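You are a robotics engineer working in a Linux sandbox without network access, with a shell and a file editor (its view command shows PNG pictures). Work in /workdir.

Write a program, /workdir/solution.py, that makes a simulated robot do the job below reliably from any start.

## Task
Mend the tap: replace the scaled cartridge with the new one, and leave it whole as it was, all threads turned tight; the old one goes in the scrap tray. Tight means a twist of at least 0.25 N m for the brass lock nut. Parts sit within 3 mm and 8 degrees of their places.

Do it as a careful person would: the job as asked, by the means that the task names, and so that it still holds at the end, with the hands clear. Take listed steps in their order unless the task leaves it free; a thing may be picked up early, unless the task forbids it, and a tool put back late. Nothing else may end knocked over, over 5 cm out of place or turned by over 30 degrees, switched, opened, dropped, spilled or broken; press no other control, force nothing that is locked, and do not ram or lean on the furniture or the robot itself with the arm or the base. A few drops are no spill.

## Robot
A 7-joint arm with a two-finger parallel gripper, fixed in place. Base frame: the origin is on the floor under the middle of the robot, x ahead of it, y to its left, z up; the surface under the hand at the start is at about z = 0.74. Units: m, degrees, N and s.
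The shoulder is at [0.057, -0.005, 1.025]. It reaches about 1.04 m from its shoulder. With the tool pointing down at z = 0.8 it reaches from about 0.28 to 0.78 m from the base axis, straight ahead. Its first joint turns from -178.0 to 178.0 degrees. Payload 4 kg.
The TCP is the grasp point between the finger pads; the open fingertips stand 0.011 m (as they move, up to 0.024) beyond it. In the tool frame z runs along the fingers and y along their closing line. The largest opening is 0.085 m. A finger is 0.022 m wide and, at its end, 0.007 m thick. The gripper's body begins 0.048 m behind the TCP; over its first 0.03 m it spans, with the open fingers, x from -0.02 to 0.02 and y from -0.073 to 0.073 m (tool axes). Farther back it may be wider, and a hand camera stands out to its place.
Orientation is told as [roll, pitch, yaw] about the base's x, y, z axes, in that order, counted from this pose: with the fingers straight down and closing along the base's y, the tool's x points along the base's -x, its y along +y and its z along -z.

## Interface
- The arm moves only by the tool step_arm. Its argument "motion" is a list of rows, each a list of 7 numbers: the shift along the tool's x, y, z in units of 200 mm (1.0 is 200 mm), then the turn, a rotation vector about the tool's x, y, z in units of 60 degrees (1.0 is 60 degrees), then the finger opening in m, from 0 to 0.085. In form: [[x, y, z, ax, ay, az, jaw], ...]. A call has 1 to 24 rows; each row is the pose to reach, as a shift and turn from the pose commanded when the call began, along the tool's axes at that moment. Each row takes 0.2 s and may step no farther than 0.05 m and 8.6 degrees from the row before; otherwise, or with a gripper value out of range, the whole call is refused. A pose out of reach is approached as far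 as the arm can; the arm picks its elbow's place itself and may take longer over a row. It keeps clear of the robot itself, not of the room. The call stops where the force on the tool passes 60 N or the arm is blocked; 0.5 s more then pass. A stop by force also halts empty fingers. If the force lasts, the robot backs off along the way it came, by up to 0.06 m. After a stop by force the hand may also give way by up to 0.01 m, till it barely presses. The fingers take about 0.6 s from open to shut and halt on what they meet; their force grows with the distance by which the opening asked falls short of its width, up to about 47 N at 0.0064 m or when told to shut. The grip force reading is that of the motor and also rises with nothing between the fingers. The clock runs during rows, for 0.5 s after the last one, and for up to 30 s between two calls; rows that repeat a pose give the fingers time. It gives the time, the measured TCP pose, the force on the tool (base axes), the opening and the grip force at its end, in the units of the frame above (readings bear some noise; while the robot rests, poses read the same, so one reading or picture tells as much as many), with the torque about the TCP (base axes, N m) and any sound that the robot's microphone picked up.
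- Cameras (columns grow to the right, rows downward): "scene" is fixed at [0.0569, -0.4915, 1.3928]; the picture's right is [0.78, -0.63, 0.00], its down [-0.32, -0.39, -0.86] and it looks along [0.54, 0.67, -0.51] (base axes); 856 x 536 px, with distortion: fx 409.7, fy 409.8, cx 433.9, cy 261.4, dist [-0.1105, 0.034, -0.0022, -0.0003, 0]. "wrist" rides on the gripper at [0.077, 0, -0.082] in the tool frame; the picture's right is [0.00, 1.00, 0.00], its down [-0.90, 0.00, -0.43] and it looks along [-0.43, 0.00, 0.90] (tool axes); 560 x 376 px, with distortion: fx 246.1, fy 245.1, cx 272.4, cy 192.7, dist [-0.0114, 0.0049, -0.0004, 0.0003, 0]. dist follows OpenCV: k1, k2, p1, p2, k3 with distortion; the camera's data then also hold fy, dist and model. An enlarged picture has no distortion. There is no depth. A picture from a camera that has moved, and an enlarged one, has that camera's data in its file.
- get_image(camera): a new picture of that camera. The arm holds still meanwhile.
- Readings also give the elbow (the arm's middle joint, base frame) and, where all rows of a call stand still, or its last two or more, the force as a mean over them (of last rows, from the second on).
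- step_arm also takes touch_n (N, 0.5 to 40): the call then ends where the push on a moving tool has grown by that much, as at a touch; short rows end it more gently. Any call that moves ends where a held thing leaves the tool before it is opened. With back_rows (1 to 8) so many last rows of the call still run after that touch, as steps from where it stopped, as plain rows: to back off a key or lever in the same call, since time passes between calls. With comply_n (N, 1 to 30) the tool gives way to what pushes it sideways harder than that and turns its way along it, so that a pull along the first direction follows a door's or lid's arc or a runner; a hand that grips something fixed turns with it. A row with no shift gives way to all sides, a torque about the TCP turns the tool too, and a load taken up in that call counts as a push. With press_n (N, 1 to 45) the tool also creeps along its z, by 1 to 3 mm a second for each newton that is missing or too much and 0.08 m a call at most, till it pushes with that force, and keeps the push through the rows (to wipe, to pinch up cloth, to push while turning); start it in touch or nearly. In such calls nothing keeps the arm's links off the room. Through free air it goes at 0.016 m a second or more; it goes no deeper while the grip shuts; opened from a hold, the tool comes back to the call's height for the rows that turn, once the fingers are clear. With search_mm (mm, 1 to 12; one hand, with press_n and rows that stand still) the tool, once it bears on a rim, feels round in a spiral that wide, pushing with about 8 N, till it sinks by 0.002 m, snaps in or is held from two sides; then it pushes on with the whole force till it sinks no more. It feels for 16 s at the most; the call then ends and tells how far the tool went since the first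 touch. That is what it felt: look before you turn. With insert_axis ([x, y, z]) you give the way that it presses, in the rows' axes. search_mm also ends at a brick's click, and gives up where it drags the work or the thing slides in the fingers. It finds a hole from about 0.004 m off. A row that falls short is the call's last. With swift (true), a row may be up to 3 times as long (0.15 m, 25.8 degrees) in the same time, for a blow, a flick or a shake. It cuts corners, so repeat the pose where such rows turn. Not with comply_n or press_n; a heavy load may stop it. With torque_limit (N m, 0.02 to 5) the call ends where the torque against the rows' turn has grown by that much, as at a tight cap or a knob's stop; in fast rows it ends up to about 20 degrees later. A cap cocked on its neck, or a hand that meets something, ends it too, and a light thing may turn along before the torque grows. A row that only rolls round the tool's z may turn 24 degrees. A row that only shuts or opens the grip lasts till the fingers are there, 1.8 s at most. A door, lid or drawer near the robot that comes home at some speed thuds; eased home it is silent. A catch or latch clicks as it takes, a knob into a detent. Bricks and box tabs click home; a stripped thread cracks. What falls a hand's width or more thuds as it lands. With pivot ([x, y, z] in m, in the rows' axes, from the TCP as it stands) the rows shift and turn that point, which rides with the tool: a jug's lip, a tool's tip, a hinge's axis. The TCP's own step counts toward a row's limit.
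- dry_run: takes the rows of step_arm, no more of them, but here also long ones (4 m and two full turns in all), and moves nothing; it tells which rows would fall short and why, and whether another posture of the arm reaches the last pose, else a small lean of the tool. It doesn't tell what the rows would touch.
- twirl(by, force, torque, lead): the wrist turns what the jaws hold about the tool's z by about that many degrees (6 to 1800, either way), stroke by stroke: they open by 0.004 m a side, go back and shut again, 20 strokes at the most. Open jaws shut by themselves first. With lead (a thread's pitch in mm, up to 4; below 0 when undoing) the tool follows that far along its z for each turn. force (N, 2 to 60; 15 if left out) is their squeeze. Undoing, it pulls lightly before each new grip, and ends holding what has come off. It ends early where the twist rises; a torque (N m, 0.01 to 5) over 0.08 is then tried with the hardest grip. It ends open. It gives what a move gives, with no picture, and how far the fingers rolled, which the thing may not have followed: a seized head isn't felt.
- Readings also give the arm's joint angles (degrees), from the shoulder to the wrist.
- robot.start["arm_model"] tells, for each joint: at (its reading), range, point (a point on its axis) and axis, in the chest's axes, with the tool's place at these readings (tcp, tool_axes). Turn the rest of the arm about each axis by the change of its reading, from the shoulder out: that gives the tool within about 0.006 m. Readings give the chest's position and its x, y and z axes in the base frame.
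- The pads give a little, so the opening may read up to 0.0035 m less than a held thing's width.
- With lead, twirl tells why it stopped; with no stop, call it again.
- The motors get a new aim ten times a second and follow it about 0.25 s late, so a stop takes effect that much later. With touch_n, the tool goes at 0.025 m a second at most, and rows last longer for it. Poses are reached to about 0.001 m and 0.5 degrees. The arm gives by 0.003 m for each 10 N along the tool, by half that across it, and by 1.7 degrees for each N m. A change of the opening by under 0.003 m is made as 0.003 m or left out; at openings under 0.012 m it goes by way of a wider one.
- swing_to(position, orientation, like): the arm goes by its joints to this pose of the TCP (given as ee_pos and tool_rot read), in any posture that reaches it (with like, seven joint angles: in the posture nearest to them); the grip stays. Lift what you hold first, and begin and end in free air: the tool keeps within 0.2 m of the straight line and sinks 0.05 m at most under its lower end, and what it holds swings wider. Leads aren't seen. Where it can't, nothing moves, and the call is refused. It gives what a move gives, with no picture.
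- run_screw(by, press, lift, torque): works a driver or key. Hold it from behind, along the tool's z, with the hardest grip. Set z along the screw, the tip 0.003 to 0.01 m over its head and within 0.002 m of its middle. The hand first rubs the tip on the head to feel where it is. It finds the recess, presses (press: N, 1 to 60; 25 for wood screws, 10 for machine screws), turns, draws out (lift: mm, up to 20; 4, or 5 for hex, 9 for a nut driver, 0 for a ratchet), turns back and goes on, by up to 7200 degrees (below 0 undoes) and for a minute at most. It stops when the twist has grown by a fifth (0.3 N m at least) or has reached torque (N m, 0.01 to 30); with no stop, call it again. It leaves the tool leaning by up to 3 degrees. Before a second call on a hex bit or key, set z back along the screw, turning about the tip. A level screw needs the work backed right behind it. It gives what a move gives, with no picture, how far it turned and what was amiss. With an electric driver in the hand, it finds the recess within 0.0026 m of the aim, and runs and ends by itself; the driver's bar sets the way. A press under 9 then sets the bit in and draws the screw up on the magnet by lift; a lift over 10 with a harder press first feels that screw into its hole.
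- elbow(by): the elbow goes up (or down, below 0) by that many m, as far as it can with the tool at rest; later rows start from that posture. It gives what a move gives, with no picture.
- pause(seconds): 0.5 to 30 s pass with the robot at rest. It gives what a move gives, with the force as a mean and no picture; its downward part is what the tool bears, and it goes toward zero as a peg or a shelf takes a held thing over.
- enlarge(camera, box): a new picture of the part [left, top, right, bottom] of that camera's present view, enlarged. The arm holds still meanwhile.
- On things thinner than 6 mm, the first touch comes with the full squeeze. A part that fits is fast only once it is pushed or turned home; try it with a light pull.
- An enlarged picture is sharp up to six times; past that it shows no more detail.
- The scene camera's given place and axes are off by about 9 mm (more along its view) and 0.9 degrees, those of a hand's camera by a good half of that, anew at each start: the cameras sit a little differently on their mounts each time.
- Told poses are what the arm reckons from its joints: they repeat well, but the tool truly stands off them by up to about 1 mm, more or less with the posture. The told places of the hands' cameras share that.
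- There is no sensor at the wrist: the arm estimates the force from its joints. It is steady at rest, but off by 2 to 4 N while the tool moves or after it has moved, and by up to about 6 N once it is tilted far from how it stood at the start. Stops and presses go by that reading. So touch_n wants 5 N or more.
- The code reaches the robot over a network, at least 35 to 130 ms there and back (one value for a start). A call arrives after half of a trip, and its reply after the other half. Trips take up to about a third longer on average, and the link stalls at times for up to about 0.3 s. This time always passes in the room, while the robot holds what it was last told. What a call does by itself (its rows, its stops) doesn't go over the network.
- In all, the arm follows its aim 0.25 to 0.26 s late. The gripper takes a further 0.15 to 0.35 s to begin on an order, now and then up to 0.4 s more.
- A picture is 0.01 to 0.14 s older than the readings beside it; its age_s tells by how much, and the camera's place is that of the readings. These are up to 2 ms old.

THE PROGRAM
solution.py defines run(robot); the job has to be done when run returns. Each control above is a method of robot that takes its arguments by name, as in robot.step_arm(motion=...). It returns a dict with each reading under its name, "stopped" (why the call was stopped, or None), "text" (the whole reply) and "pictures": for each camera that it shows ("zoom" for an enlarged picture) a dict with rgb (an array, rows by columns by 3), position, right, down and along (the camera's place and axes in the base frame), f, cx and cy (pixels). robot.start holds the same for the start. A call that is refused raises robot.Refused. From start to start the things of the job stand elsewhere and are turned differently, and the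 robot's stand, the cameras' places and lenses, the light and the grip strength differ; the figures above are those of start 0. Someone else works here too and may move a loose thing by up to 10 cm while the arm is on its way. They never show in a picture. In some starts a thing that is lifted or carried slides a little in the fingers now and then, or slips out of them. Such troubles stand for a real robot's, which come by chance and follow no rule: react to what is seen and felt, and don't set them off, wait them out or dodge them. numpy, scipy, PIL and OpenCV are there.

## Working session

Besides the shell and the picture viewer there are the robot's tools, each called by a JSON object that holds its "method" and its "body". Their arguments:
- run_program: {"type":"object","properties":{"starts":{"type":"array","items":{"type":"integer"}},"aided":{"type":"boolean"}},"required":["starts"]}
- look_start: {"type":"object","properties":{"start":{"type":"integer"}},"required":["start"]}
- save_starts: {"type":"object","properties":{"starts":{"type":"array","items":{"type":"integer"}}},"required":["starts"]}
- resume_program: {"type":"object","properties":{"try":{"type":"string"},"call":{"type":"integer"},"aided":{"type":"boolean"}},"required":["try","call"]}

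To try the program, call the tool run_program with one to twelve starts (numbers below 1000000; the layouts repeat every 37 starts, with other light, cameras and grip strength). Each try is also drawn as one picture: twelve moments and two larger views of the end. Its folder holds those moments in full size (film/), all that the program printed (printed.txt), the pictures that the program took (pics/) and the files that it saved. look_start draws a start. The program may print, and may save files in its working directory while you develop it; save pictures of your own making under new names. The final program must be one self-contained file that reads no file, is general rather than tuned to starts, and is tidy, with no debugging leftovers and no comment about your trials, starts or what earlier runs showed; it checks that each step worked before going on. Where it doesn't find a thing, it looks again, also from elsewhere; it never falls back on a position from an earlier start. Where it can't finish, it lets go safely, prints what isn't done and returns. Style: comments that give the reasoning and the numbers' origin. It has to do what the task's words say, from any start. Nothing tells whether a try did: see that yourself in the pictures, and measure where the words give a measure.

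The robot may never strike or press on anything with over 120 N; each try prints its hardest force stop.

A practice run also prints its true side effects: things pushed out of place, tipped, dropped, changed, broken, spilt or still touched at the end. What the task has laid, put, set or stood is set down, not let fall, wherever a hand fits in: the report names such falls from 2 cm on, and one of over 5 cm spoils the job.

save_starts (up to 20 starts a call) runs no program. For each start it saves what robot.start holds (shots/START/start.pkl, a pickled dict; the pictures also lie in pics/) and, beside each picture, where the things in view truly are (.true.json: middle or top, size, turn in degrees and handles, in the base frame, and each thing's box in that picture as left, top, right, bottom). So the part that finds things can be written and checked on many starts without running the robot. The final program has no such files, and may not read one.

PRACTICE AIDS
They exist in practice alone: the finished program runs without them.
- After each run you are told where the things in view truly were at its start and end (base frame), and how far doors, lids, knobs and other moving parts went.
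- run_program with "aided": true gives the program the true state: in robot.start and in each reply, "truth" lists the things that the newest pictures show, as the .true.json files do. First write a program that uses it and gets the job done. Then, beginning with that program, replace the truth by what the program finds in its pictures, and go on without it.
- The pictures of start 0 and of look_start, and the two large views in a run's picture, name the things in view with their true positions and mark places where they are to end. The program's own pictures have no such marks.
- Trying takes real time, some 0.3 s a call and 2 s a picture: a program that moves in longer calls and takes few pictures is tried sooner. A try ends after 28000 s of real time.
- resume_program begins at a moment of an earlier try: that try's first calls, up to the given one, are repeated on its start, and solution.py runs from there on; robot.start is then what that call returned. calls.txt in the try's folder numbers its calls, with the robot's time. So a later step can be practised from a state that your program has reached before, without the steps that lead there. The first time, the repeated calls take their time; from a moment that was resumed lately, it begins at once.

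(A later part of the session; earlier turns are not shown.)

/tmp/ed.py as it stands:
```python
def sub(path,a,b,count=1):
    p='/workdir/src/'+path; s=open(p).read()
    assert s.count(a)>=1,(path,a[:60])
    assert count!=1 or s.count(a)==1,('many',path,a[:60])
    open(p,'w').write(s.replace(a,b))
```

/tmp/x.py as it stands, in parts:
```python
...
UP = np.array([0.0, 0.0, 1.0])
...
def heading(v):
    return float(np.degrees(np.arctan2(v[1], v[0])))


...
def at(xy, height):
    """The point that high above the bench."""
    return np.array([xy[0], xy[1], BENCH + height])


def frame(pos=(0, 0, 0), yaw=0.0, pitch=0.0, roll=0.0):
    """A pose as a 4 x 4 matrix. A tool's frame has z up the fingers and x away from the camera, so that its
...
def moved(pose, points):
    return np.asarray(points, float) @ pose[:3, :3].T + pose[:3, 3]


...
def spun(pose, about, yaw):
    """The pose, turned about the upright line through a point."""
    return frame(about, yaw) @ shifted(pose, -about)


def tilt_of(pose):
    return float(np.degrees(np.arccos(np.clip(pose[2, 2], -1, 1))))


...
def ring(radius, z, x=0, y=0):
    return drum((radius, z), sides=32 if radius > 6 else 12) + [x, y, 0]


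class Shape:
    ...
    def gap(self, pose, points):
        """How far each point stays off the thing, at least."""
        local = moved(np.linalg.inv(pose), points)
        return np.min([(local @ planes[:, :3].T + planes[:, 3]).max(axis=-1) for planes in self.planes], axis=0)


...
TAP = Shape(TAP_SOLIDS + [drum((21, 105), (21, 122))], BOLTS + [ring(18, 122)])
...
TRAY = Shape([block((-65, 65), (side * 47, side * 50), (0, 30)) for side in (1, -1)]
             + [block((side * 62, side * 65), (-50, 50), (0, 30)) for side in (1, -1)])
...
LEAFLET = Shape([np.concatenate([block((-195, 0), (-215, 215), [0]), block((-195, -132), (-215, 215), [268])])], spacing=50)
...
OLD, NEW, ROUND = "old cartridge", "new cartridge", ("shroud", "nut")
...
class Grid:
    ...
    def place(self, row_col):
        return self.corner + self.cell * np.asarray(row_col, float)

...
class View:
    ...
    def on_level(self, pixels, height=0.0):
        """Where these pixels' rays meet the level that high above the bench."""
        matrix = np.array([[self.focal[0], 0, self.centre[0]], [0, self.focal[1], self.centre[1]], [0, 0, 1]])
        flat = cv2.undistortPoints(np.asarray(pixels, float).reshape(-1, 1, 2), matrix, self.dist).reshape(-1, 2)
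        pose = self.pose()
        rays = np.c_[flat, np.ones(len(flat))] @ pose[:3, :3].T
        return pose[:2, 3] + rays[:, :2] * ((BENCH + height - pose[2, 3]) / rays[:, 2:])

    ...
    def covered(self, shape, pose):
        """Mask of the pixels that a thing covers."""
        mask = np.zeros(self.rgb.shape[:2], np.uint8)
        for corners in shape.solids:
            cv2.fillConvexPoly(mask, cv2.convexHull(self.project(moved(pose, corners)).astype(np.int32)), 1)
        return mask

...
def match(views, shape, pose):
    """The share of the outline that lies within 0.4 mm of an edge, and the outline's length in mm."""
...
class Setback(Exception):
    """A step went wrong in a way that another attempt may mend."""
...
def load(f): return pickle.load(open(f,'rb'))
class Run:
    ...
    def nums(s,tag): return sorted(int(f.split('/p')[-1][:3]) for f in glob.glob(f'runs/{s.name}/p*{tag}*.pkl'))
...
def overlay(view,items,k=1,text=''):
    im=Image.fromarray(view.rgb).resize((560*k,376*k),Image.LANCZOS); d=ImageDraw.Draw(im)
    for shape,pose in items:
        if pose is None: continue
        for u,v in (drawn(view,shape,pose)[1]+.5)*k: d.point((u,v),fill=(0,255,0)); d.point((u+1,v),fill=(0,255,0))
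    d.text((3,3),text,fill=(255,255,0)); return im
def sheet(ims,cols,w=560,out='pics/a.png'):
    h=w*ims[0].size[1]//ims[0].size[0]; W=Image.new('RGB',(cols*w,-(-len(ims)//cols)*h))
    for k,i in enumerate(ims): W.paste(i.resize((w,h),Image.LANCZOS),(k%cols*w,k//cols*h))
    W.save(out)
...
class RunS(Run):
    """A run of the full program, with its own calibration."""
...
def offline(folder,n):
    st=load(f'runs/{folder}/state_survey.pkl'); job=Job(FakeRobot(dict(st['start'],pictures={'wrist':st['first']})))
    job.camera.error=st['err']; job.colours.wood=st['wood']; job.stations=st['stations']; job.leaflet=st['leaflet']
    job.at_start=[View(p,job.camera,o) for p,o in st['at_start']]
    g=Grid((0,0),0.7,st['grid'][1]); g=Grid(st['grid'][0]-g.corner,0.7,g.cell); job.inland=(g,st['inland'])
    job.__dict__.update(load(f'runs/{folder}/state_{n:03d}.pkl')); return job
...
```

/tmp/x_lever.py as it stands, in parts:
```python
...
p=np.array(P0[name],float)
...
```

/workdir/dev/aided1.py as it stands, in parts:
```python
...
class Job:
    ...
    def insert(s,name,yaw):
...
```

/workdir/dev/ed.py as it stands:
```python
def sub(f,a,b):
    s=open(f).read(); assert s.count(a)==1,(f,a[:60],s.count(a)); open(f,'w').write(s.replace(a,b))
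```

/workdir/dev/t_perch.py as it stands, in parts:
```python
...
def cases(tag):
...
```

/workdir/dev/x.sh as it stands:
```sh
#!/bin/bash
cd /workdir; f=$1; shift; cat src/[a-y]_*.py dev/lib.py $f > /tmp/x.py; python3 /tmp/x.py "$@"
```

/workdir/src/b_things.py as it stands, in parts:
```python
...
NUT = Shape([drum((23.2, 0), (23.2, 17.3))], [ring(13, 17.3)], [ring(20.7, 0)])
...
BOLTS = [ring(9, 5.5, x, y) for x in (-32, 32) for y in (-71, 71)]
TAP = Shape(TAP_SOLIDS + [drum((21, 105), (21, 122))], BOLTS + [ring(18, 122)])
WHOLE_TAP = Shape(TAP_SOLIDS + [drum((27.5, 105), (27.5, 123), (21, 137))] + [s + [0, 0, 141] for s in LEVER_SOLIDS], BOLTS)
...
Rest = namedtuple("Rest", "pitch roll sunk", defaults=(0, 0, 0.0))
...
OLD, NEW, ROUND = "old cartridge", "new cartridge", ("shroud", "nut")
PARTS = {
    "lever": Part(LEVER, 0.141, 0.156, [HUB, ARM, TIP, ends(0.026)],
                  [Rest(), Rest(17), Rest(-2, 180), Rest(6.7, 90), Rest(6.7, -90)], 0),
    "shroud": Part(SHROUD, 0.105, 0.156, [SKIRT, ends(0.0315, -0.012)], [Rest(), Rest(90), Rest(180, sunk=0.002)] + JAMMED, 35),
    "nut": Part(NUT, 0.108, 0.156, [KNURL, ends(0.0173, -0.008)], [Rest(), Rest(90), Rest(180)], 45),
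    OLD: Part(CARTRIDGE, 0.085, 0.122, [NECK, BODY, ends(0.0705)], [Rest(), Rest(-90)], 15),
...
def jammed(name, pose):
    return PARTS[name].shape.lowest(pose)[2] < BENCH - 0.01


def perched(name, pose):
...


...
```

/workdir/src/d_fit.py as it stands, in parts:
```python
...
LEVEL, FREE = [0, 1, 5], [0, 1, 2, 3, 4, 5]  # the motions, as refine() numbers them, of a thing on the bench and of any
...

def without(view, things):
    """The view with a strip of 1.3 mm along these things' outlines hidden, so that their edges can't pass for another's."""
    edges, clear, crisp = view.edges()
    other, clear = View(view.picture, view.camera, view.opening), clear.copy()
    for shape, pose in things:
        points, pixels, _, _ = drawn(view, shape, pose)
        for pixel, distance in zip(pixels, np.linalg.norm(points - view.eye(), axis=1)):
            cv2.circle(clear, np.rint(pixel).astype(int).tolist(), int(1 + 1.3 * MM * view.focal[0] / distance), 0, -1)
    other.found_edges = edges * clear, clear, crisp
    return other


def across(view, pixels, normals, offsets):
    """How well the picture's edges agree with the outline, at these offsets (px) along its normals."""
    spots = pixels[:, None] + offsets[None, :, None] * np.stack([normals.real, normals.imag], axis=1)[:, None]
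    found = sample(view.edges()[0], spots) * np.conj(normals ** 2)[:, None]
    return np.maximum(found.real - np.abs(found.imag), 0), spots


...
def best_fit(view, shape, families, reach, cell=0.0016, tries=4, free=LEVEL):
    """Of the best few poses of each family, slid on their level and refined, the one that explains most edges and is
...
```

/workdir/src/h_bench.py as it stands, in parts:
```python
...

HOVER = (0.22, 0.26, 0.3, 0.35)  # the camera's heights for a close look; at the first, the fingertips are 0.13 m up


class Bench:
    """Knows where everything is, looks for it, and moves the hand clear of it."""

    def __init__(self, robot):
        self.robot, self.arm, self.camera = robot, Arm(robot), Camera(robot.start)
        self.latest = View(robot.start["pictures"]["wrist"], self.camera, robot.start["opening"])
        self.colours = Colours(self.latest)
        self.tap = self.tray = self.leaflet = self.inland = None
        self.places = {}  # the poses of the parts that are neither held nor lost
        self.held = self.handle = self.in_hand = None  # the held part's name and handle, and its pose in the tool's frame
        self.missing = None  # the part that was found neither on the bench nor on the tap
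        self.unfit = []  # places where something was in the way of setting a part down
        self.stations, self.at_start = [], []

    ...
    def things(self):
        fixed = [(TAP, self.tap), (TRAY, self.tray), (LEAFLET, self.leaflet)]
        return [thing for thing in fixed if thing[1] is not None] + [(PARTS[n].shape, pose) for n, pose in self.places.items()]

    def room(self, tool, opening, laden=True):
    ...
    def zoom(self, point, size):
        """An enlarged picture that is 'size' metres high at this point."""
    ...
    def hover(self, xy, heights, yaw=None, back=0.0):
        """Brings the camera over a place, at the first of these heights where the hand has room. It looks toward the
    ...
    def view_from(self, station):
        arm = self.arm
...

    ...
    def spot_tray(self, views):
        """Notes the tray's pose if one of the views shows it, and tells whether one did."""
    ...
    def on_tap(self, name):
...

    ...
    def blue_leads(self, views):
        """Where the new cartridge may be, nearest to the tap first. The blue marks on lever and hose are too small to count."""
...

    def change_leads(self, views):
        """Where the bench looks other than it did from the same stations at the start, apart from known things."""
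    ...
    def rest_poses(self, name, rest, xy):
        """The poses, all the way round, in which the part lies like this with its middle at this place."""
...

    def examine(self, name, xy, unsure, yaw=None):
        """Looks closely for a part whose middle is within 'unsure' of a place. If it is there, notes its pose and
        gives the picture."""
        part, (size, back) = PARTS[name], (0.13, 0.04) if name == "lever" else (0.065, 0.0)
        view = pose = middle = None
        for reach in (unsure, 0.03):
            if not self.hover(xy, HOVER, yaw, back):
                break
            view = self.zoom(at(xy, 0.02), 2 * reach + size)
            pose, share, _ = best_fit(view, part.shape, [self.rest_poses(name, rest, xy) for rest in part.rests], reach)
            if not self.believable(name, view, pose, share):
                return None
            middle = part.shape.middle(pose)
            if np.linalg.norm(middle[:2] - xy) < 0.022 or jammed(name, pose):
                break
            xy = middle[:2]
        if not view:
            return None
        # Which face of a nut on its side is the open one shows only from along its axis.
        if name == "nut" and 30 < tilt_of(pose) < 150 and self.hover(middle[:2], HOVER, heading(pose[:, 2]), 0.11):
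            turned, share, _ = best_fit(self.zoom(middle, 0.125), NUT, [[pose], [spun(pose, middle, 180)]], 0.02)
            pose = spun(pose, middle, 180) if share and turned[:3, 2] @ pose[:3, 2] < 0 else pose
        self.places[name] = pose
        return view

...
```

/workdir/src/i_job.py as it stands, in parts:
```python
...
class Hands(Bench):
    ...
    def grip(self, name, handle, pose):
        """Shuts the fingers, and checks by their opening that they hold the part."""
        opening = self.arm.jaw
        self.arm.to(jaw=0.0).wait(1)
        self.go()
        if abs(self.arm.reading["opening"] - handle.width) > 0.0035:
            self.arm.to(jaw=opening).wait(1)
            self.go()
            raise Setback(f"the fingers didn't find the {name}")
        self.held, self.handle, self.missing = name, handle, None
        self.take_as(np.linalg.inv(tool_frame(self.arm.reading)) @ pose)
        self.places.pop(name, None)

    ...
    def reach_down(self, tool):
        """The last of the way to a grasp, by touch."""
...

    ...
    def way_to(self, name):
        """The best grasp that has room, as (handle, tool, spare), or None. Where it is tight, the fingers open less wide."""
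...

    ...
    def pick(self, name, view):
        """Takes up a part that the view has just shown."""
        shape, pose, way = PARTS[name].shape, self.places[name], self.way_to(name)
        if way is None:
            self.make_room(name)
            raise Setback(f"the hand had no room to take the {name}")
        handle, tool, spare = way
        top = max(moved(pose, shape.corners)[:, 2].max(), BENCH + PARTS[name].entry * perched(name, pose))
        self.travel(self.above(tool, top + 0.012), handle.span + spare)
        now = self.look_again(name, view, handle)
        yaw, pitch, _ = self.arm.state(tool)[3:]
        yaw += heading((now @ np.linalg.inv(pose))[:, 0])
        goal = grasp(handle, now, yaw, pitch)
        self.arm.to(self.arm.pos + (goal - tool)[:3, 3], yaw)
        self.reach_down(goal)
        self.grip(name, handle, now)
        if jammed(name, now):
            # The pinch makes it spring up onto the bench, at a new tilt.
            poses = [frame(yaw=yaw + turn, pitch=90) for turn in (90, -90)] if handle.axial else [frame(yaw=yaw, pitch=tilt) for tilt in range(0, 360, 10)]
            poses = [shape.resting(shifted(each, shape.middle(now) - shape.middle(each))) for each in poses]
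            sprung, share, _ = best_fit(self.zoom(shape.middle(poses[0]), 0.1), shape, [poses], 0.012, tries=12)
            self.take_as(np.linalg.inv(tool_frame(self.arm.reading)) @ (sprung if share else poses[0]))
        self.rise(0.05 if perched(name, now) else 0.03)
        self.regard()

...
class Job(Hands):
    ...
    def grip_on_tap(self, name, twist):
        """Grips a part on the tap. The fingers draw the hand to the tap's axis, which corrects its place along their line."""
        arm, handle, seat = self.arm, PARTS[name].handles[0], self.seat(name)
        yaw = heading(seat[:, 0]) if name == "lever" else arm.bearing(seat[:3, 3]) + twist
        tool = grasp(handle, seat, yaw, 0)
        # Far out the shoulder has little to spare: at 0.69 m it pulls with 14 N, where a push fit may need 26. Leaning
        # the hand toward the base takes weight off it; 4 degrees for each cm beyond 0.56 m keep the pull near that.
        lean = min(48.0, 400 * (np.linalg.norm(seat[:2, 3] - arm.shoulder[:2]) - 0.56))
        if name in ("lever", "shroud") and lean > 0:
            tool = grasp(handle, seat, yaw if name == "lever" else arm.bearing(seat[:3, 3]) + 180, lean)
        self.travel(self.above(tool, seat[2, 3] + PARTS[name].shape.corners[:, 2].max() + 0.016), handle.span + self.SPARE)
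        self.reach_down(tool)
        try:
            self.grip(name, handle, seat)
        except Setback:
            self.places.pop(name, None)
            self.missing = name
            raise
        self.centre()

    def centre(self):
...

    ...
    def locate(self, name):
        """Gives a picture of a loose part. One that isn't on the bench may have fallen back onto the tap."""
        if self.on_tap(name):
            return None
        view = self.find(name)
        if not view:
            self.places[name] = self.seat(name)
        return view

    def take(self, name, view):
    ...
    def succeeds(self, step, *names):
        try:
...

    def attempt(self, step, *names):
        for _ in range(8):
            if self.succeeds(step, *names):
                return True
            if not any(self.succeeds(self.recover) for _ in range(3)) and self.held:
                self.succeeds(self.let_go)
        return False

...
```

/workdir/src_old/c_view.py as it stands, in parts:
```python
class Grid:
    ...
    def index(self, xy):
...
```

```bash
cd /workdir && rm -rf src_030 && cp -r src src_030 && cat > /tmp/e1.py <<'EOF'
import sys,re; sys.path.insert(0,'dev')
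from ed import sub
s=open('src/d_fit.py').read()
i,j=s.index('def without('),s.index('def across(')
open('src/d_fit.py','w').write(s[:i]+s[j:])
sub('src/b_things.py','BOLTS + [ring(18, 122)])','BOLTS)')
H='src/h_bench.py'
sub(H,'''the fingertips are 0.13 m up

''','''the fingertips are 0.13 m up

# A fit's credit is the share of its outline that matches, less DOUBT for each thing that speaks against it. In plain
# view a part earns SURE or more; partly hidden it may earn as little as FAINT, and so may other things.
Sighting = namedtuple("Sighting", "credit view pose", defaults=(0.0, None, None))
SURE, FAINT, DOUBT = 0.42, 0.28, 0.12

''')
sub(H,'''        self.missing = None  # the part that was found neither on the bench nor on the tap
''','''        self.tried = []  # the names and middles of the parts that the hand has gone for since it last held one
''')
s=open(H).read()
i=s.index('    def examine(self')
s=s[:i]+'''    def vain(self, name, pose):
        """How often the hand has failed to take the part at this place."""
        return sum(other == name and np.linalg.norm(PARTS[name].shape.middle(pose) - middle) < 0.025 for other, middle in self.tried)

    def sighting(self, name, view, families, reach, **search):
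        """Fits a part and rates the fit. Blue is a sure sign; brass is not, since glare bleaches it."""
        shape, masks = PARTS[name].shape, self.colours.masks(view)
        pose, share, _ = best_fit(view, shape, families, reach, **search)
        inside = share and view.covered(shape, pose) > 0
        if not share or (masks["blue"][inside].mean() > 0.25) != (name == NEW):
            return Sighting()
        others = [other for other in self.places if not (self.on_tap(other) and perched(name, pose))]
        doubts = self.vain(name, pose) + ((masks["brass"][inside].mean() > 0.1) != (name == "nut"))
        doubts += 2 * any(PARTS[other].shape.gap(self.places[other], shape.middle(pose)[None])[0] < 0.003 for other in others)
        # A fit that may tilt freely finds more edges by chance.
        return Sighting(share - DOUBT * (doubts + 0.5 * ("free" in search)), view, pose)

    def examine(self, name, xy, unsure, yaw=None):
        """Looks closely for a part that rests with its middle within 'unsure' of a place."""
        part, seen, (size, back) = PARTS[name], Sighting(), (0.13, 0.04) if name == "lever" else (0.065, 0.0)
        for reach in (unsure, 0.03):
            if not self.hover(xy, HOVER, yaw, back):
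                break
            view = self.zoom(at(xy, 0.02), 2 * reach + size)
            seen = self.sighting(name, view, [self.rest_poses(name, rest, xy) for rest in part.rests], reach)._replace(view=view)
            if seen.credit < FAINT or jammed(name, seen.pose) or np.linalg.norm(part.shape.middle(seen.pose)[:2] - xy) < 0.022:
                break
            xy = part.shape.middle(seen.pose)[:2]
        return seen

    def examine_leaning(self, name, view, xy):
        """Looks in a picture for a part that leans on something."""
        tilts = itertools.product((-25, 15, 50), range(0, 360, 45)) if name == "lever" else itertools.product(range(-160, 0, 20), [0])
        return self.sighting(name, view, [self.rest_poses(name, Rest(*tilt), xy) for tilt in tilts], 0.04, cell=0.002, tries=2, free=FREE)

    def examine_tap(self, name):
        """Looks for a part that has fallen back onto the tap, where it may hang askew."""
        seat, lever = self.seat(name), name == "lever"
        if not self.hover(self.tap[:2, 3], (0.33, 0.37), heading(self.tap[:, 0]), 0.03 * lever):
            return Sighting()
        core = np.array([0, 0, PARTS[name].handles[-1].width / 2])
        view = self.zoom(moved(seat, core), 0.2 if lever else 0.13)
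        turns = [(tilt, 0) for tilt in range(0, 91, 15)] + [(20, 35), (20, -35), (50, 40), (50, -40)] * lever
        families = [[frame(moved(seat, core + rise * UP), yaw, pitch, roll) @ frame(-core)
                     for rise in (0.006, 0.018, 0.03) for yaw in range(0, 360, 8 if lever else 15)] for pitch, roll in turns]
        seen = self.sighting(name, view, families, 0.024, tries=6, free=FREE)
        off = np.linalg.inv(seat) @ (seat if seen.pose is None else seen.pose)
        if tilt_of(off) < 12 and np.linalg.norm(off[:2, 3]) < 0.006 and not (lever and abs(heading(off[:, 0])) > 12):
            return Sighting(seen.credit, None, seat)
        return seen

    def sightings(self, name):
        """Looks for a part where it was left, then wherever the bench has changed, then on the tap."""
        if name in self.places:
            pose, lever = self.places.pop(name), name == "lever"
            xy, yaw = moved(pose, (0.037 * lever, 0, 0.01))[:2], heading(pose[:, 0]) if lever else None
            seen = self.examine_tap(name) if perched(name, pose) else self.examine(name, xy, 0.03, yaw)
            # A fit just where the part was left is no chance fit.
            there = seen.pose is not None and np.linalg.norm((seen.pose - pose)[:3, 3]) < 0.01
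            yield seen._replace(credit=seen.credit + DOUBT * there)
        views, looks = [self.view_from(station) for station in self.stations], []
        self.spot_tray(views)
        for xy in (self.blue_leads(views) if name == NEW else self.change_leads(views))[:6]:
            seen = self.examine(name, xy, 0.05)
            yield seen
            self.unfit.append(xy)
            looks += [(seen.view, xy)] * bool(seen.view)
        yield max([self.examine_tap(name)] + [self.examine_leaning(name, *look) for look in looks[:3]], key=lambda seen: seen.credit)

    def find(self, name):
        """Notes the likeliest pose of a loose part, and gives the picture that shows it. If there is none, the part
        is taken to be on its seat, where the fingers can feel for it."""
        shape, best = PARTS[name].shape, Sighting(FAINT / (1 + self.vain(name, self.seat(name))), None, self.seat(name))
        for seen in self.sightings(name):
            best = max(best, seen, key=lambda seen: seen.credit)
            if best.credit >= SURE:
                break
        pose, middle = best.pose, shape.middle(best.pose)
        # Which face of a nut on its side is the open one shows only from along its axis.
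        if name == "nut" and 75 < tilt_of(pose) < 105 and self.hover(middle[:2], HOVER, heading(pose[:, 2]), 0.11):
            turned, share, _ = best_fit(self.zoom(middle, 0.125), NUT, [[pose], [spun(pose, middle, 180)]], 0.02)
            pose = spun(pose, middle, 180) if share and turned[:3, 2] @ pose[:3, 2] < 0 else pose
        self.places[name] = pose
        return best.view
'''
open(H,'w').write(s)
J='src/i_job.py'
sub(J,'self.held, self.handle, self.missing = name, handle, None','self.held, self.handle, self.tried = name, handle, []')
sub(J,'''            self.missing = None
''','')
sub(J,'''        self.reach_down(tool)
        try:
            self.grip(name, handle, seat)
        except Setback:
            self.places.pop(name, None)
            self.missing = name
            raise
        self.centre()
''','''        self.tried.append((name, PARTS[name].shape.middle(self.places.pop(name))))
        self.reach_down(tool)
        self.grip(name, handle, seat)
        self.centre()
''')
sub(J,'''        shape, pose, way = PARTS[name].shape, self.places[name], self.way_to(name)
''','''        shape, pose, way = PARTS[name].shape, self.places[name], self.way_to(name)
        self.tried.append((name, shape.middle(pose)))
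''')
sub(J,'''        """Gives a picture of a loose part. One that isn't on the bench may have fallen back onto the tap."""
        if self.on_tap(name):
            return None
        view = self.find(name)
        if not view:
            self.places[name] = self.seat(name)
        return view
''','''        """Gives a picture of the part, or None if it is on its seat."""
        return None if self.on_tap(name) else self.find(name)
''')
sub(J,'''                if not view:
                    raise Setback(f"the {name} is nowhere to be seen")
''','')
sub(J,'for _ in range(8):\n            if self.succeeds(step','for _ in range(12):\n            if self.succeeds(step')
EOF
python3 /tmp/e1.py; grep -n "missing\b" src/*.py | head; python3 - <<'EOF'
import pickle
print(pickle.load(open('/tmp/perch.pkl','rb')))
EOF
ls runs | tail -30; cat dev/log.py
```

```text
src/i_job.py:301:            missing = limit + sign * force[2]
src/i_job.py:302:            if missing < 2:
src/i_job.py:304:            arm.to(arm.pos + np.r_[force[:2] * 0.12 * MM, sign * np.clip(missing / 2.2, 2, 11) * MM], step=0.004).wait(2)
[('029_start123', 89, 'nut'), ('029_start123', 134, 'old cartridge'), ('029_start123', 272, 'shroud'), ('029_start124', 102, 'old cartridge'), ('029_start124', 149, 'lever'), ('029_start124', 167, 'old cartridge'), ('029_start124', 176, 'lever'), ('029_start124', 219, 'old cartridge'), ('029_start124', 228, 'lever'), ('029_start125', 164, 'shroud'), ('029_start125', 232, 'old cartridge'), ('029_start126', 108, 'new cartridge'), ('029_start126', 160, 'nut'), ('029_start126', 245, 'lever'), ('029_start127', 63, 'shroud'), ('029_start127', 116, 'nut'), ('029_start127', 138, 'nut'), ('029_start127', 203, 'old cartridge'), ('029_start127', 274, 'nut'), ('029_start128', 61, 'shroud'),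 ('029_start128', 111, 'nut'), ('029_start128', 153, 'old cartridge'), ('029_start128', 170, 'old cartridge'), ('029_start128', 281, 'new cartridge'), ('029_start129', 87, 'nut'), ('029_start129', 186, 'new cartridge'), ('029_start130', 66, 'shroud'), ('029_start131', 51, 'shroud')]
022_start106
022_start107
022_start108
024_start101
025_start101
026_start110
026_start111
026_start112
026_start113
026_start114
026_start115
026_start116
026_start117
026_start118
026_start119
026_start120
026_start121
027_start116
028_start116
029_start122
029_start123
029_start124
029_start125
029_start126
029_start127
029_start128
029_start129
029_start130
029_start131
030_start122


# ---------------------------------------------------------------- development only
import pickle, sys
class Spy:
    """Logs every call and keeps every picture."""
    def __init__(s, robot):
        s.r=robot; s.start=robot.start; s.Refused=robot.Refused; s.n=0; s.tag=''; s.truth={}; s.f=open('log.txt','w'); s.last=robot.start
        s.keep(robot.start,'start')
    def say(s,*a):
        s.f.write(" ".join(str(x) for x in a)+"\n"); s.f.flush()
    def keep(s,r,name):
        for t in r.get('truth') or []:
            if 'centre' in t: s.truth[t['name']]=t
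        if r['pictures']:
            pics={k:v for k,v in r['pictures'].items() if k!='scene' or name!='start'}
            pickle.dump(dict(pictures=pics,truth=r.get('truth'),reading={k:v for k,v in s.last.items() if k not in('pictures','truth')}),open(f'p{s.n:03d}_{name}.pkl','wb'))
    def __getattr__(s,name):
        def call(**kw):
            r=getattr(s.r,name)(**kw); s.n+=1
            tag=[]; f=sys._getframe(1)
            while f and len(tag)<2:
                if f.f_code.co_name not in('run','call','look','zoom','grip','release','<lambda>','<module>','send','go','attempt','mend','travel','view_from','<listcomp>','<genexpr>'): tag.append(f.f_code.co_name)
                f=f.f_back
            if 'ee_pos' in r:
                s.last=r
                keys=('mean force','time','ee_pos','tool_rot','ft_','opening','grip_force','joint angles','elbow','chest','joints allow')
                x=[l[:110] for l in r['text'].split('\n') if not l.startswith(keys)]
                o={k:v for k,v in kw.items() if k not in('motion','swift')}
                p=r['ee_pos']
                s.say(s.n,tag[0],f"t{r['time']} n{len(kw.get('motion',[]))} [{p[0]*1e3:.1f} {p[1]*1e3:.1f} {(p[2]-.74)*1e3:.1f}]",r['tool_rot'],'F',r.get('mean force',r['ft_force']),'Tz',r['ft_torque'][2],'op',round(r['opening']*1e3,1),round(r['grip_force']),'q7',round(r['joint angles'][6]),o or '',x or '')
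            if name=='dry_run': s.say(s.n,'dry',r['text'][:90]); return r
            s.keep(r,'_'.join(tag[::-1]))
            return r
        return call
    def tell(s,*names):
        for n,t in s.truth.items():
            if any(k in n for k in names): s.say('     T',n,t['centre'],t['yaw'],'tilt',t['tilt'],t['foot_top_z'])
```

```bash
cd /workdir && cat > /tmp/e2.py <<'EOF'
import sys,re; sys.path.insert(0,'dev')
from ed import sub
H='src/h_bench.py'
sub(H,'''        inside = share and view.covered(shape, pose) > 0
        if not share or (masks["blue"][inside].mean() > 0.25) != (name == NEW):
            return Sighting()
''','''        if pose is None:
            return Sighting()
        blue, brass = (masks[colour][view.covered(shape, pose) > 0].mean() for colour in ("blue", "brass"))
''')
sub(H,'''        doubts = self.vain(name, pose) + ((masks["brass"][inside].mean() > 0.1) != (name == "nut"))
''','''        doubts = self.vain(name, pose) + 4 * ((blue > 0.25) != (name == NEW)) + ((brass > 0.1) != (name == "nut"))
''')
sub(H,'''        fixed = [(TAP, self.tap), (TRAY, self.tray), (LEAFLET, self.leaflet)]
        return [thing for thing in fixed if thing[1] is not None] + [(PARTS[n].shape, pose) for n, pose in self.places.items()]
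''','''        """The shapes and poses of all that is in the hand's way. A lost part may have fallen back onto the tap."""
        fixed = [(TAP, self.tap), (TRAY, self.tray), (LEAFLET, self.leaflet)]
        seats = {name: self.seat(name) for name in PARTS if name != self.held and self.tap is not None}
        return [thing for thing in fixed if thing[1] is not None] + [(PARTS[n].shape, pose) for n, pose in {**seats, **self.places}.items()]
''')
EOF
python3 /tmp/e2.py; cat > dev/t_perch3.py <<'EOF'
TN={OLD:'scaled cartridge',NEW:'new cartridge','lever':'chrome mixer lever','shroud':'chrome dome shroud','nut':'brass lock nut'}
import multiprocessing as mp
def known(name,v,part):
    job=offline(name,int(sorted(glob.glob(f'runs/{name}/state_[0-9]*.pkl'))[1][-7:-4])); job.places={}
    for n,tn in TN.items():
        t=v.truth.get(tn)
        if t and n!=part and np.linalg.norm(PARTS[n].shape.middle(job.seat(n))-t['centre'])<0.008: job.places[n]=job.seat(n)
    return job
def one(a):
    name,n,part=a
    v=RunS(name).view(n); job=known(name,v,part); t=v.truth.get(TN[part]); P=PARTS[part]; t0=time.time()
    job.hover=lambda *a,**k: True; job.zoom=lambda *a: v
    s=job.examine_tap(part); pose=s.pose; mid=P.shape.middle(pose)
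    m=job.colours.masks(v); ins=v.covered(P.shape,pose)>0
    txt=f"{name[4:]} {n} {part} credit {s.credit:.2f} seat {s.view is None} share {match([v],P.shape,pose)[0]:.2f} brass {m['brass'][ins].mean():.2f} blue {m['blue'][ins].mean():.2f} tilt {tilt_of(pose):.0f} true {t and (t['tilt'],np.round((np.array(t['centre'])-mid)*1e3).tolist())} {time.time()-t0:.0f}s"
    return txt,overlay(v,[(P.shape,pose)],1,txt)
if __name__=='__main__':
    cv2.setNumThreads(1)
    with mp.Pool(2) as Q: R=Q.map(one,pickle.load(open('/tmp/perch.pkl','rb')),1)
    for t,_ in R: print(t)
    sheet([i for _,i in R],5,384)
EOF
export OMP_NUM_THREADS=1; time dev/x.sh dev/t_perch3.py
```

```text
start123 89 nut credit 0.56 seat False share 0.62 brass 0.67 blue 0.00 tilt 24 true (22, [1.0, 0.0, -1.0]) 2s
start123 134 old cartridge credit 0.24 seat False share 0.42 brass 0.67 blue 0.00 tilt 15 true (90, [-43.0, 120.0, -134.0]) 2s
start123 272 shroud credit 0.57 seat False share 0.63 brass 0.06 blue 0.08 tilt 14 true (15, [1.0, -0.0, 1.0]) 2s
start124 102 old cartridge credit 0.28 seat True share 0.31 brass 0.87 blue 0.00 tilt 0 true (4, [-86.0, 82.0, -72.0]) 2s
start124 149 lever credit 0.36 seat False share 0.54 brass 0.35 blue 0.00 tilt 20 true (177, [-66.0, 94.0, -114.0]) 5s
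start124 167 old cartridge credit 0.22 seat False share 0.40 brass 0.77 blue 0.00 tilt 15 true (4, [-85.0, 85.0, -96.0]) 2s
start124 176 lever credit 0.33 seat False share 0.51 brass 0.31 blue 0.00 tilt 14 true (177, [-65.0, 93.0, -123.0]) 5s
start124 219 old cartridge credit 0.26 seat True share 0.31 brass 0.87 blue 0.00 tilt 0 true (4, [-86.0, 82.0, -72.0]) 3s
start124 228 lever credit 0.34 seat False share 0.52 brass 0.31 blue 0.00 tilt 13 true (177, [-65.0, 93.0, -124.0]) 7s
start125 164 shroud credit 0.55 seat False share 0.61 brass 0.10 blue 0.00 tilt 30 true (30, [1.0, 3.0, 1.0]) 2s
start125 232 old cartridge credit 0.24 seat False share 0.42 brass 0.75 blue 0.00 tilt 17 true (90, [27.0, 133.0, -123.0]) 2s
start126 108 new cartridge credit 0.50 seat False share 0.56 brass 0.00 blue 0.78 tilt 0 true (0, [1.0, 1.0, -1.0]) 2s
start126 160 nut credit 0.56 seat False share 0.62 brass 0.58 blue 0.13 tilt 22 true (21, [-1.0, -0.0, -1.0]) 2s
start126 245 lever credit 0.40 seat False share 0.46 brass 0.00 blue 0.08 tilt 11 true (132, [-15.0, 63.0, -110.0]) 6s
start127 63 shroud credit 0.55 seat False share 0.61 brass 0.02 blue 0.00 tilt 36 true (36, [-0.0, 2.0, 3.0]) 2s
start127 116 nut credit 0.47 seat False share 0.53 brass 0.89 blue 0.00 tilt 48 true (47, [2.0, 1.0, -2.0]) 1s
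start127 138 nut credit 0.40 seat False share 0.46 brass 0.91 blue 0.00 tilt 49 true (49, [1.0, 0.0, 1.0]) 1s
start127 203 old cartridge credit 0.37 seat False share 0.43 brass 0.02 blue 0.00 tilt 14 true (13, [-3.0, -2.0, 0.0]) 3s
start127 274 nut credit 0.53 seat False share 0.59 brass 0.59 blue 0.15 tilt 26 true (23, [2.0, 0.0, -2.0]) 1s
start128 61 shroud credit 0.63 seat True share 0.67 brass 0.00 blue 0.00 tilt 0 true (0, [0.0, -0.0, 2.0]) 2s
start128 111 nut credit 0.58 seat False share 0.64 brass 0.68 blue 0.00 tilt 24 true (23, [1.0, 0.0, -1.0]) 2s
start128 153 old cartridge credit 0.40 seat False share 0.46 brass 0.00 blue 0.00 tilt 54 true (55, [4.0, -4.0, 7.0]) 2s
start128 170 old cartridge credit 0.42 seat False share 0.48 brass 0.00 blue 0.00 tilt 49 true (50, [4.0, -4.0, 5.0]) 2s
start128 281 new cartridge credit 0.46 seat False share 0.52 brass 0.00 blue 0.73 tilt 60 true (61, [-5.0, 3.0, 4.0]) 2s
start129 87 nut credit 0.61 seat False share 0.67 brass 0.62 blue 0.00 tilt 24 true (21, [1.0, 0.0, -1.0]) 2s
start129 186 new cartridge credit 0.49 seat False share 0.55 brass 0.00 blue 0.78 tilt 49 true (49, [4.0, 1.0, 6.0]) 2s
start130 66 shroud credit 0.56 seat False share 0.62 brass 0.03 blue 0.00 tilt 37 true (37, [-2.0, -0.0, 3.0]) 2s
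start131 51 shroud credit 0.47 seat False share 0.65 brass 0.12 blue 0.00 tilt 25 true (24, [2.0, -2.0, 5.0]) 2s
real	0m40.152s
user	1m15.133s
sys	0m0.307s
```

```bash
cd /workdir && cat > dev/t_lean.py <<'EOF'
TN={OLD:'scaled cartridge',NEW:'new cartridge','lever':'chrome mixer lever','shroud':'chrome dome shroud','nut':'brass lock nut'}
import multiprocessing as mp
def one(a):
    name,n,part,xy=a
    v=RunS(name).view(n); job=offline(name,int(sorted(glob.glob(f'runs/{name}/state_[0-9]*.pkl'))[1][-7:-4])); job.places={}
    t=v.truth.get(TN[part]); P=PARTS[part]; t0=time.time()
    if xy is None: xy=v.on_level(np.array([[280,188]]),0.02)[0]
    r=job.sighting(part,v,[job.rest_poses(part,rest,xy) for rest in P.rests],0.05); t1=time.time()
    s=job.examine_leaning(part,v,xy); pose=s.pose; mid=P.shape.middle(pose)
    txt=f"{name[4:]} {n} {part} rest {r.credit:.2f} ({t1-t0:.0f}s) lean {s.credit:.2f} tilt {tilt_of(pose):.0f} true {t and (t['tilt'],np.round((np.array(t['centre'])-mid)*1e3).tolist())} {time.time()-t1:.0f}s"
    return txt,overlay(v,[(P.shape,pose)],1,txt)
if __name__=='__main__':
    cv2.setNumThreads(1); cases=[]
    for f in sorted(glob.glob('runs/02[69]_start*')):
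        name=f[5:]; L=open(f+'/log.txt').read().split('\n'); n=0; last=None
        have=set(RunS(name).nums('_examine.')) if glob.glob(f+'/state_survey.pkl') and 0 else {int(p.split('/p')[-1][:3]) for p in glob.glob(f+'/p*_examine.pkl')}
        for l in L:
            m=re.match(r'(\d+) ',l)
            if m: n=int(m[1])
            m=re.match(r'\s+fit (\w+) ([\d.]+)',l)
            if m and n+1 in have and float(m[2])<0.42 and n+1!=last:
                last=n+1; cases.append((name,n+1,m[1],m[2]))
    print(len(cases)); print(cases)
    pickle.dump(cases,open('/tmp/low.pkl','wb'))
EOF
export OMP_NUM_THREADS=1; time dev/x.sh dev/t_lean.py
```

```text
140
[('026_start110', 102, 'CARTRIDGE', '0.26'), ('026_start110', 125, 'CARTRIDGE', '0.26'), ('026_start110', 127, 'CARTRIDGE', '0.28'), ('026_start110', 168, 'CARTRIDGE', '0.27'), ('026_start110', 191, 'CARTRIDGE', '0.27'), ('026_start110', 214, 'CARTRIDGE', '0.26'), ('026_start110', 216, 'CARTRIDGE', '0.27'), ('026_start111', 77, 'TRAY', '0.38'), ('026_start112', 50, 'SHROUD', '0.37'), ('026_start112', 69, 'SHROUD', '0.38'), ('026_start112', 81, 'SHROUD', '0.38'), ('026_start112', 93, 'SHROUD', '0.37'), ('026_start112', 112, 'SHROUD', '0.38'), ('026_start112', 124, 'SHROUD', '0.38'), ('026_start112', 136, 'SHROUD', '0.37'), ('026_start112', 163, 'SHROUD', '0.39'), ('026_start112', 182, 'SHROUD', '0.4'), ('026_start112', 194, 'SHROUD', '0.4'), ('026_start112', 204, 'SHROUD', '0.4'), ('026_start112', 225, 'SHROUD', '0.37'), ('026_start112', 234, 'SHROUD', '0.35'), ('026_start112', 246, 'SHROUD', '0.4'), ('026_start113', 26, 'CARTRIDGE', '0.09'), ('026_start113', 94, 'TRAY', '0.32'), ('026_start113', 143, 'NUT', '0.13'), ('026_start113', 147, 'NUT', '0.41'), ('026_start113', 166, 'NUT', '0.1'), ('026_start113', 194, 'NUT',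 '0.24'), ('026_start113', 206, 'NUT', '0.09'), ('026_start115', 94, 'SHROUD', '0.17'), ('026_start115', 167, 'SHROUD', '0.1'), ('026_start115', 268, 'CARTRIDGE', '0.37'), ('026_start115', 291, 'CARTRIDGE', '0.38'), ('026_start115', 306, 'CARTRIDGE', '0.41'), ('026_start115', 316, 'CARTRIDGE', '0.39'), ('026_start115', 335, 'CARTRIDGE', '0.36'), ('026_start115', 358, 'CARTRIDGE', '0.38'), ('026_start115', 407, 'NUT', '0.1'), ('026_start116', 75, 'SHROUD', '0.16'), ('026_start116', 177, 'TRAY', '0.33'), ('026_start116', 246, 'LEVER', '0.38'), ('026_start116', 266, 'SHROUD', '0.29'), ('026_start116', 279, 'SHROUD', '0.29'), ('026_start116', 289, 'SHROUD', '0.31'), ('026_start116', 293, 'SHROUD', '0.3'), ('026_start116', 303, 'SHROUD', '0.31'), ('026_start116', 314, 'LEVER', '0.36'), ('026_start116', 328, 'SHROUD', '0.29'), ('026_start116', 338, 'SHROUD', '0.3'), ('026_start116', 340, 'SHROUD', '0.34'), ('026_start116', 344, 'SHROUD', '0.28'), ('026_start116', 354, 'SHROUD', '0.29'), ('026_start116', 357, 'SHROUD', '0.34'), ('026_start116', 367, 'SHROUD', '0.3'), ('026_start116', 377, 'SHROUD', '0.3'), ('026_start116', 380, 'SHROUD', '0.31'), ('026_start116', 384, 'SHROUD', '0.29'), ('026_start116', 394, 'SHROUD', '0.32'), ('026_start116', 397, 'SHROUD', '0.32'), ('026_start116', 407, 'SHROUD', '0.3'), ('026_start116', 418, 'SHROUD', '0.3'), ('026_start116', 421, 'SHROUD', '0.33'), ('026_start116', 425, 'SHROUD', '0.28'), ('026_start116', 435, 'SHROUD', '0.3'), ('026_start116', 438, 'SHROUD', '0.36'), ('026_start116', 448, 'SHROUD', '0.29'), ('026_start116', 458, 'SHROUD', '0.28'), ('026_start116', 461, 'SHROUD', '0.37'), ('026_start116', 465, 'SHROUD', '0.3'), ('026_start116', 475, 'SHROUD', '0.33'), ('026_start116', 478, 'SHROUD', '0.33'), ('026_start116', 486, 'LEVER', '0.41'),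 ('026_start116', 500, 'SHROUD', '0.29'), ('026_start116', 510, 'SHROUD', '0.3'), ('026_start116', 514, 'SHROUD', '0.29'), ('026_start116', 524, 'SHROUD', '0.3'), ('026_start116', 534, 'SHROUD', '0.29'), ('026_start116', 544, 'SHROUD', '0.36'), ('026_start116', 547, 'SHROUD', '0.36'), ('026_start117', 111, 'TRAY', '0.28'), ('026_start118', 110, 'TRAY', '0.33'), ('026_start119', 47, 'SHROUD', '0.25'), ('026_start119', 65, 'SHROUD', '0.39'), ('026_start119', 69, 'SHROUD', '0.34'), ('026_start119', 88, 'SHROUD', '0.31'), ('026_start119', 90, 'SHROUD', '0.25'), ('026_start119', 100, 'SHROUD', '0.3'), ('026_start119', 102, 'SHROUD', '0.33'), ('026_start119', 116, 'SHROUD', '0.39'), ('026_start119', 118, 'SHROUD', '0.41'), ('026_start119', 120, 'SHROUD', '0.4'), ('026_start119', 130, 'SHROUD', '0.4'), ('026_start119', 141, 'SHROUD', '0.23'), ('026_start119', 153, 'SHROUD', '0.38'), ('026_start119', 155, 'SHROUD', '0.41'), ('026_start119', 171, 'SHROUD', '0.3'), ('026_start119', 187, 'SHROUD', '0.29'), ('026_start120', 173, 'TRAY', '0.38'), ('026_start121', 79, 'SHROUD', '0.38'), ('026_start121', 81, 'SHROUD', '0.37'), ('026_start121', 134, 'TRAY', '0.34'), ('029_start123', 132, 'CARTRIDGE', '0.41'), ('029_start123', 158, 'CARTRIDGE', '0.39'), ('029_start123', 160, 'CARTRIDGE', '0.41'), ('029_start123', 162, 'TRAY', '0.41'), ('029_start123', 179, 'CARTRIDGE', '0.41'), ('029_start123', 189, 'TRAY', '0.34'), ('029_start123', 270, 'SHROUD', '0.29'), ('029_start124', 100, 'CARTRIDGE', '0.33'), ('029_start124', 125, 'CARTRIDGE', '0.33'), ('029_start124', 127, 'CARTRIDGE', '0.36'), ('029_start124', 129, 'CARTRIDGE', '0.35'), ('029_start124', 155, 'CARTRIDGE', '0.33'), ('029_start124', 165, 'CARTRIDGE', '0.31'), ('029_start124', 193, 'CARTRIDGE', '0.31'), ('029_start124', 195, 'CARTRIDGE',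 '0.35'), ('029_start124', 207, 'CARTRIDGE', '0.36'), ('029_start124', 217, 'CARTRIDGE', '0.32'), ('029_start124', 244, 'CARTRIDGE', '0.32'), ('029_start124', 246, 'CARTRIDGE', '0.35'), ('029_start124', 261, 'TRAY', '0.38'), ('029_start125', 230, 'CARTRIDGE', '0.34'), ('029_start125', 308, 'CARTRIDGE', '0.35'), ('029_start125', 364, 'CARTRIDGE', '0.35'), ('029_start126', 71, 'TRAY', '0.3'), ('029_start126', 104, 'CARTRIDGE', '0.3'), ('029_start126', 106, 'CARTRIDGE', '0.21'), ('029_start126', 158, 'NUT', '0.16'), ('029_start126', 241, 'LEVER', '0.25'), ('029_start126', 243, 'LEVER', '0.36'), ('029_start127', 220, 'TRAY', '0.32'), ('029_start127', 272, 'NUT', '0.09'), ('029_start128', 245, 'TRAY', '0.34'), ('029_start128', 277, 'CARTRIDGE', '0.28'), ('029_start128', 279, 'CARTRIDGE', '0.19'), ('029_start129', 150, 'TRAY', '0.32'), ('029_start129', 182, 'CARTRIDGE', '0.27'), ('029_start129', 184, 'CARTRIDGE', '0.25'), ('029_start130', 116, 'TRAY', '0.39'), ('029_start131', 101, 'TRAY', '0.39')]
real	0m1.129s
user	0m1.005s
sys	0m0.084s
```

```bash
cd /workdir && python3 - <<'EOF'
s=open('dev/t_lean.py').read()
s=s[:s.index("if __name__")]+'''if __name__=='__main__':
    cv2.setNumThreads(1)
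    C=[('026_start110',102,OLD),('026_start110',127,OLD),('026_start112',50,'shroud'),('026_start113',147,'nut'),('026_start113',194,'nut'),('026_start115',268,OLD),('026_start115',291,OLD),('026_start116',246,'lever'),('026_start116',266,'shroud'),('026_start116',486,'lever'),('026_start119',65,'shroud'),('026_start119',88,'shroud'),('026_start121',79,'shroud'),('029_start123',132,OLD),('029_start124',100,OLD),('029_start124',127,OLD),('029_start125',230,OLD),('029_start126',241,'lever'),('029_start126',243,'lever'),('029_start123',270,'shroud')]
    with mp.Pool(2) as Q: R=Q.map(one,[c+(None,) for c in C],1)
    for t,_ in R: print(t)
    sheet([i for _,i in R],5,384)
'''
open('dev/t_lean.py','w').write(s)
EOF
export OMP_NUM_THREADS=1; time dev/x.sh dev/t_lean.py
```

```text
start110 102 old cartridge rest 0.26 (1s) lean 0.19 tilt 136 true (62, [422.0, -131.0, 105.0]) 1s
start110 127 old cartridge rest 0.30 (1s) lean 0.24 tilt 89 true (54, [404.0, 44.0, 117.0]) 2s
start112 50 shroud rest 0.70 (3s) lean 0.65 tilt 101 true (90, [50.0, -64.0, -41.0]) 2s
start113 147 nut rest 0.29 (1s) lean 0.43 tilt 101 true (90, [21.0, 23.0, -6.0]) 2s
start113 194 nut rest 0.12 (1s) lean 0.35 tilt 119 true (89, [38.0, 48.0, -28.0]) 2s
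start115 268 old cartridge rest 0.37 (1s) lean 0.33 tilt 87 true (90, [2.0, 6.0, -3.0]) 2s
start115 291 old cartridge rest 0.38 (1s) lean 0.35 tilt 87 true (90, [1.0, 6.0, -5.0]) 2s
start116 246 lever rest 0.44 (3s) lean 0.47 tilt 13 true (157, [2.0, 3.0, 3.0]) 6s
start116 266 shroud rest 0.29 (3s) lean 0.14 tilt 119 true (90, [130.0, -264.0, -62.0]) 1s
start116 486 lever rest 0.41 (2s) lean 0.53 tilt 158 true (157, [1.0, 3.0, 13.0]) 8s
start119 65 shroud rest 0.39 (3s) lean 0.45 tilt 92 true (90, [1.0, 2.0, -4.0]) 2s
start119 88 shroud rest 0.46 (3s) lean 0.24 tilt 96 true (89, [2.0, 3.0, -28.0]) 2s
start121 79 shroud rest 0.38 (3s) lean 0.27 tilt 124 true (60, [-1.0, -3.0, -0.0]) 2s
start123 132 old cartridge rest 0.41 (1s) lean 0.40 tilt 89 true (90, [-2.0, -0.0, -2.0]) 2s
start124 100 old cartridge rest 0.31 (1s) lean 0.70 tilt 161 true (4, [11.0, -47.0, 20.0]) 2s
start124 127 old cartridge rest 0.35 (1s) lean 0.44 tilt 164 true (4, [15.0, -41.0, 16.0]) 1s
start125 230 old cartridge rest 0.34 (1s) lean 0.29 tilt 89 true (90, [-5.0, -0.0, -3.0]) 2s
start126 241 lever rest 0.25 (3s) lean 0.21 tilt 135 true (132, [-129.0, -58.0, 7.0]) 7s
start126 243 lever rest 0.32 (3s) lean 0.41 tilt 33 true (132, [3.0, -2.0, 6.0]) 8s
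start123 270 shroud rest 0.27 (3s) lean 0.27 tilt 115 true (15, [120.0, -122.0, 94.0]) 1s
real	0m50.431s
user	1m34.408s
sys	0m0.401s
```

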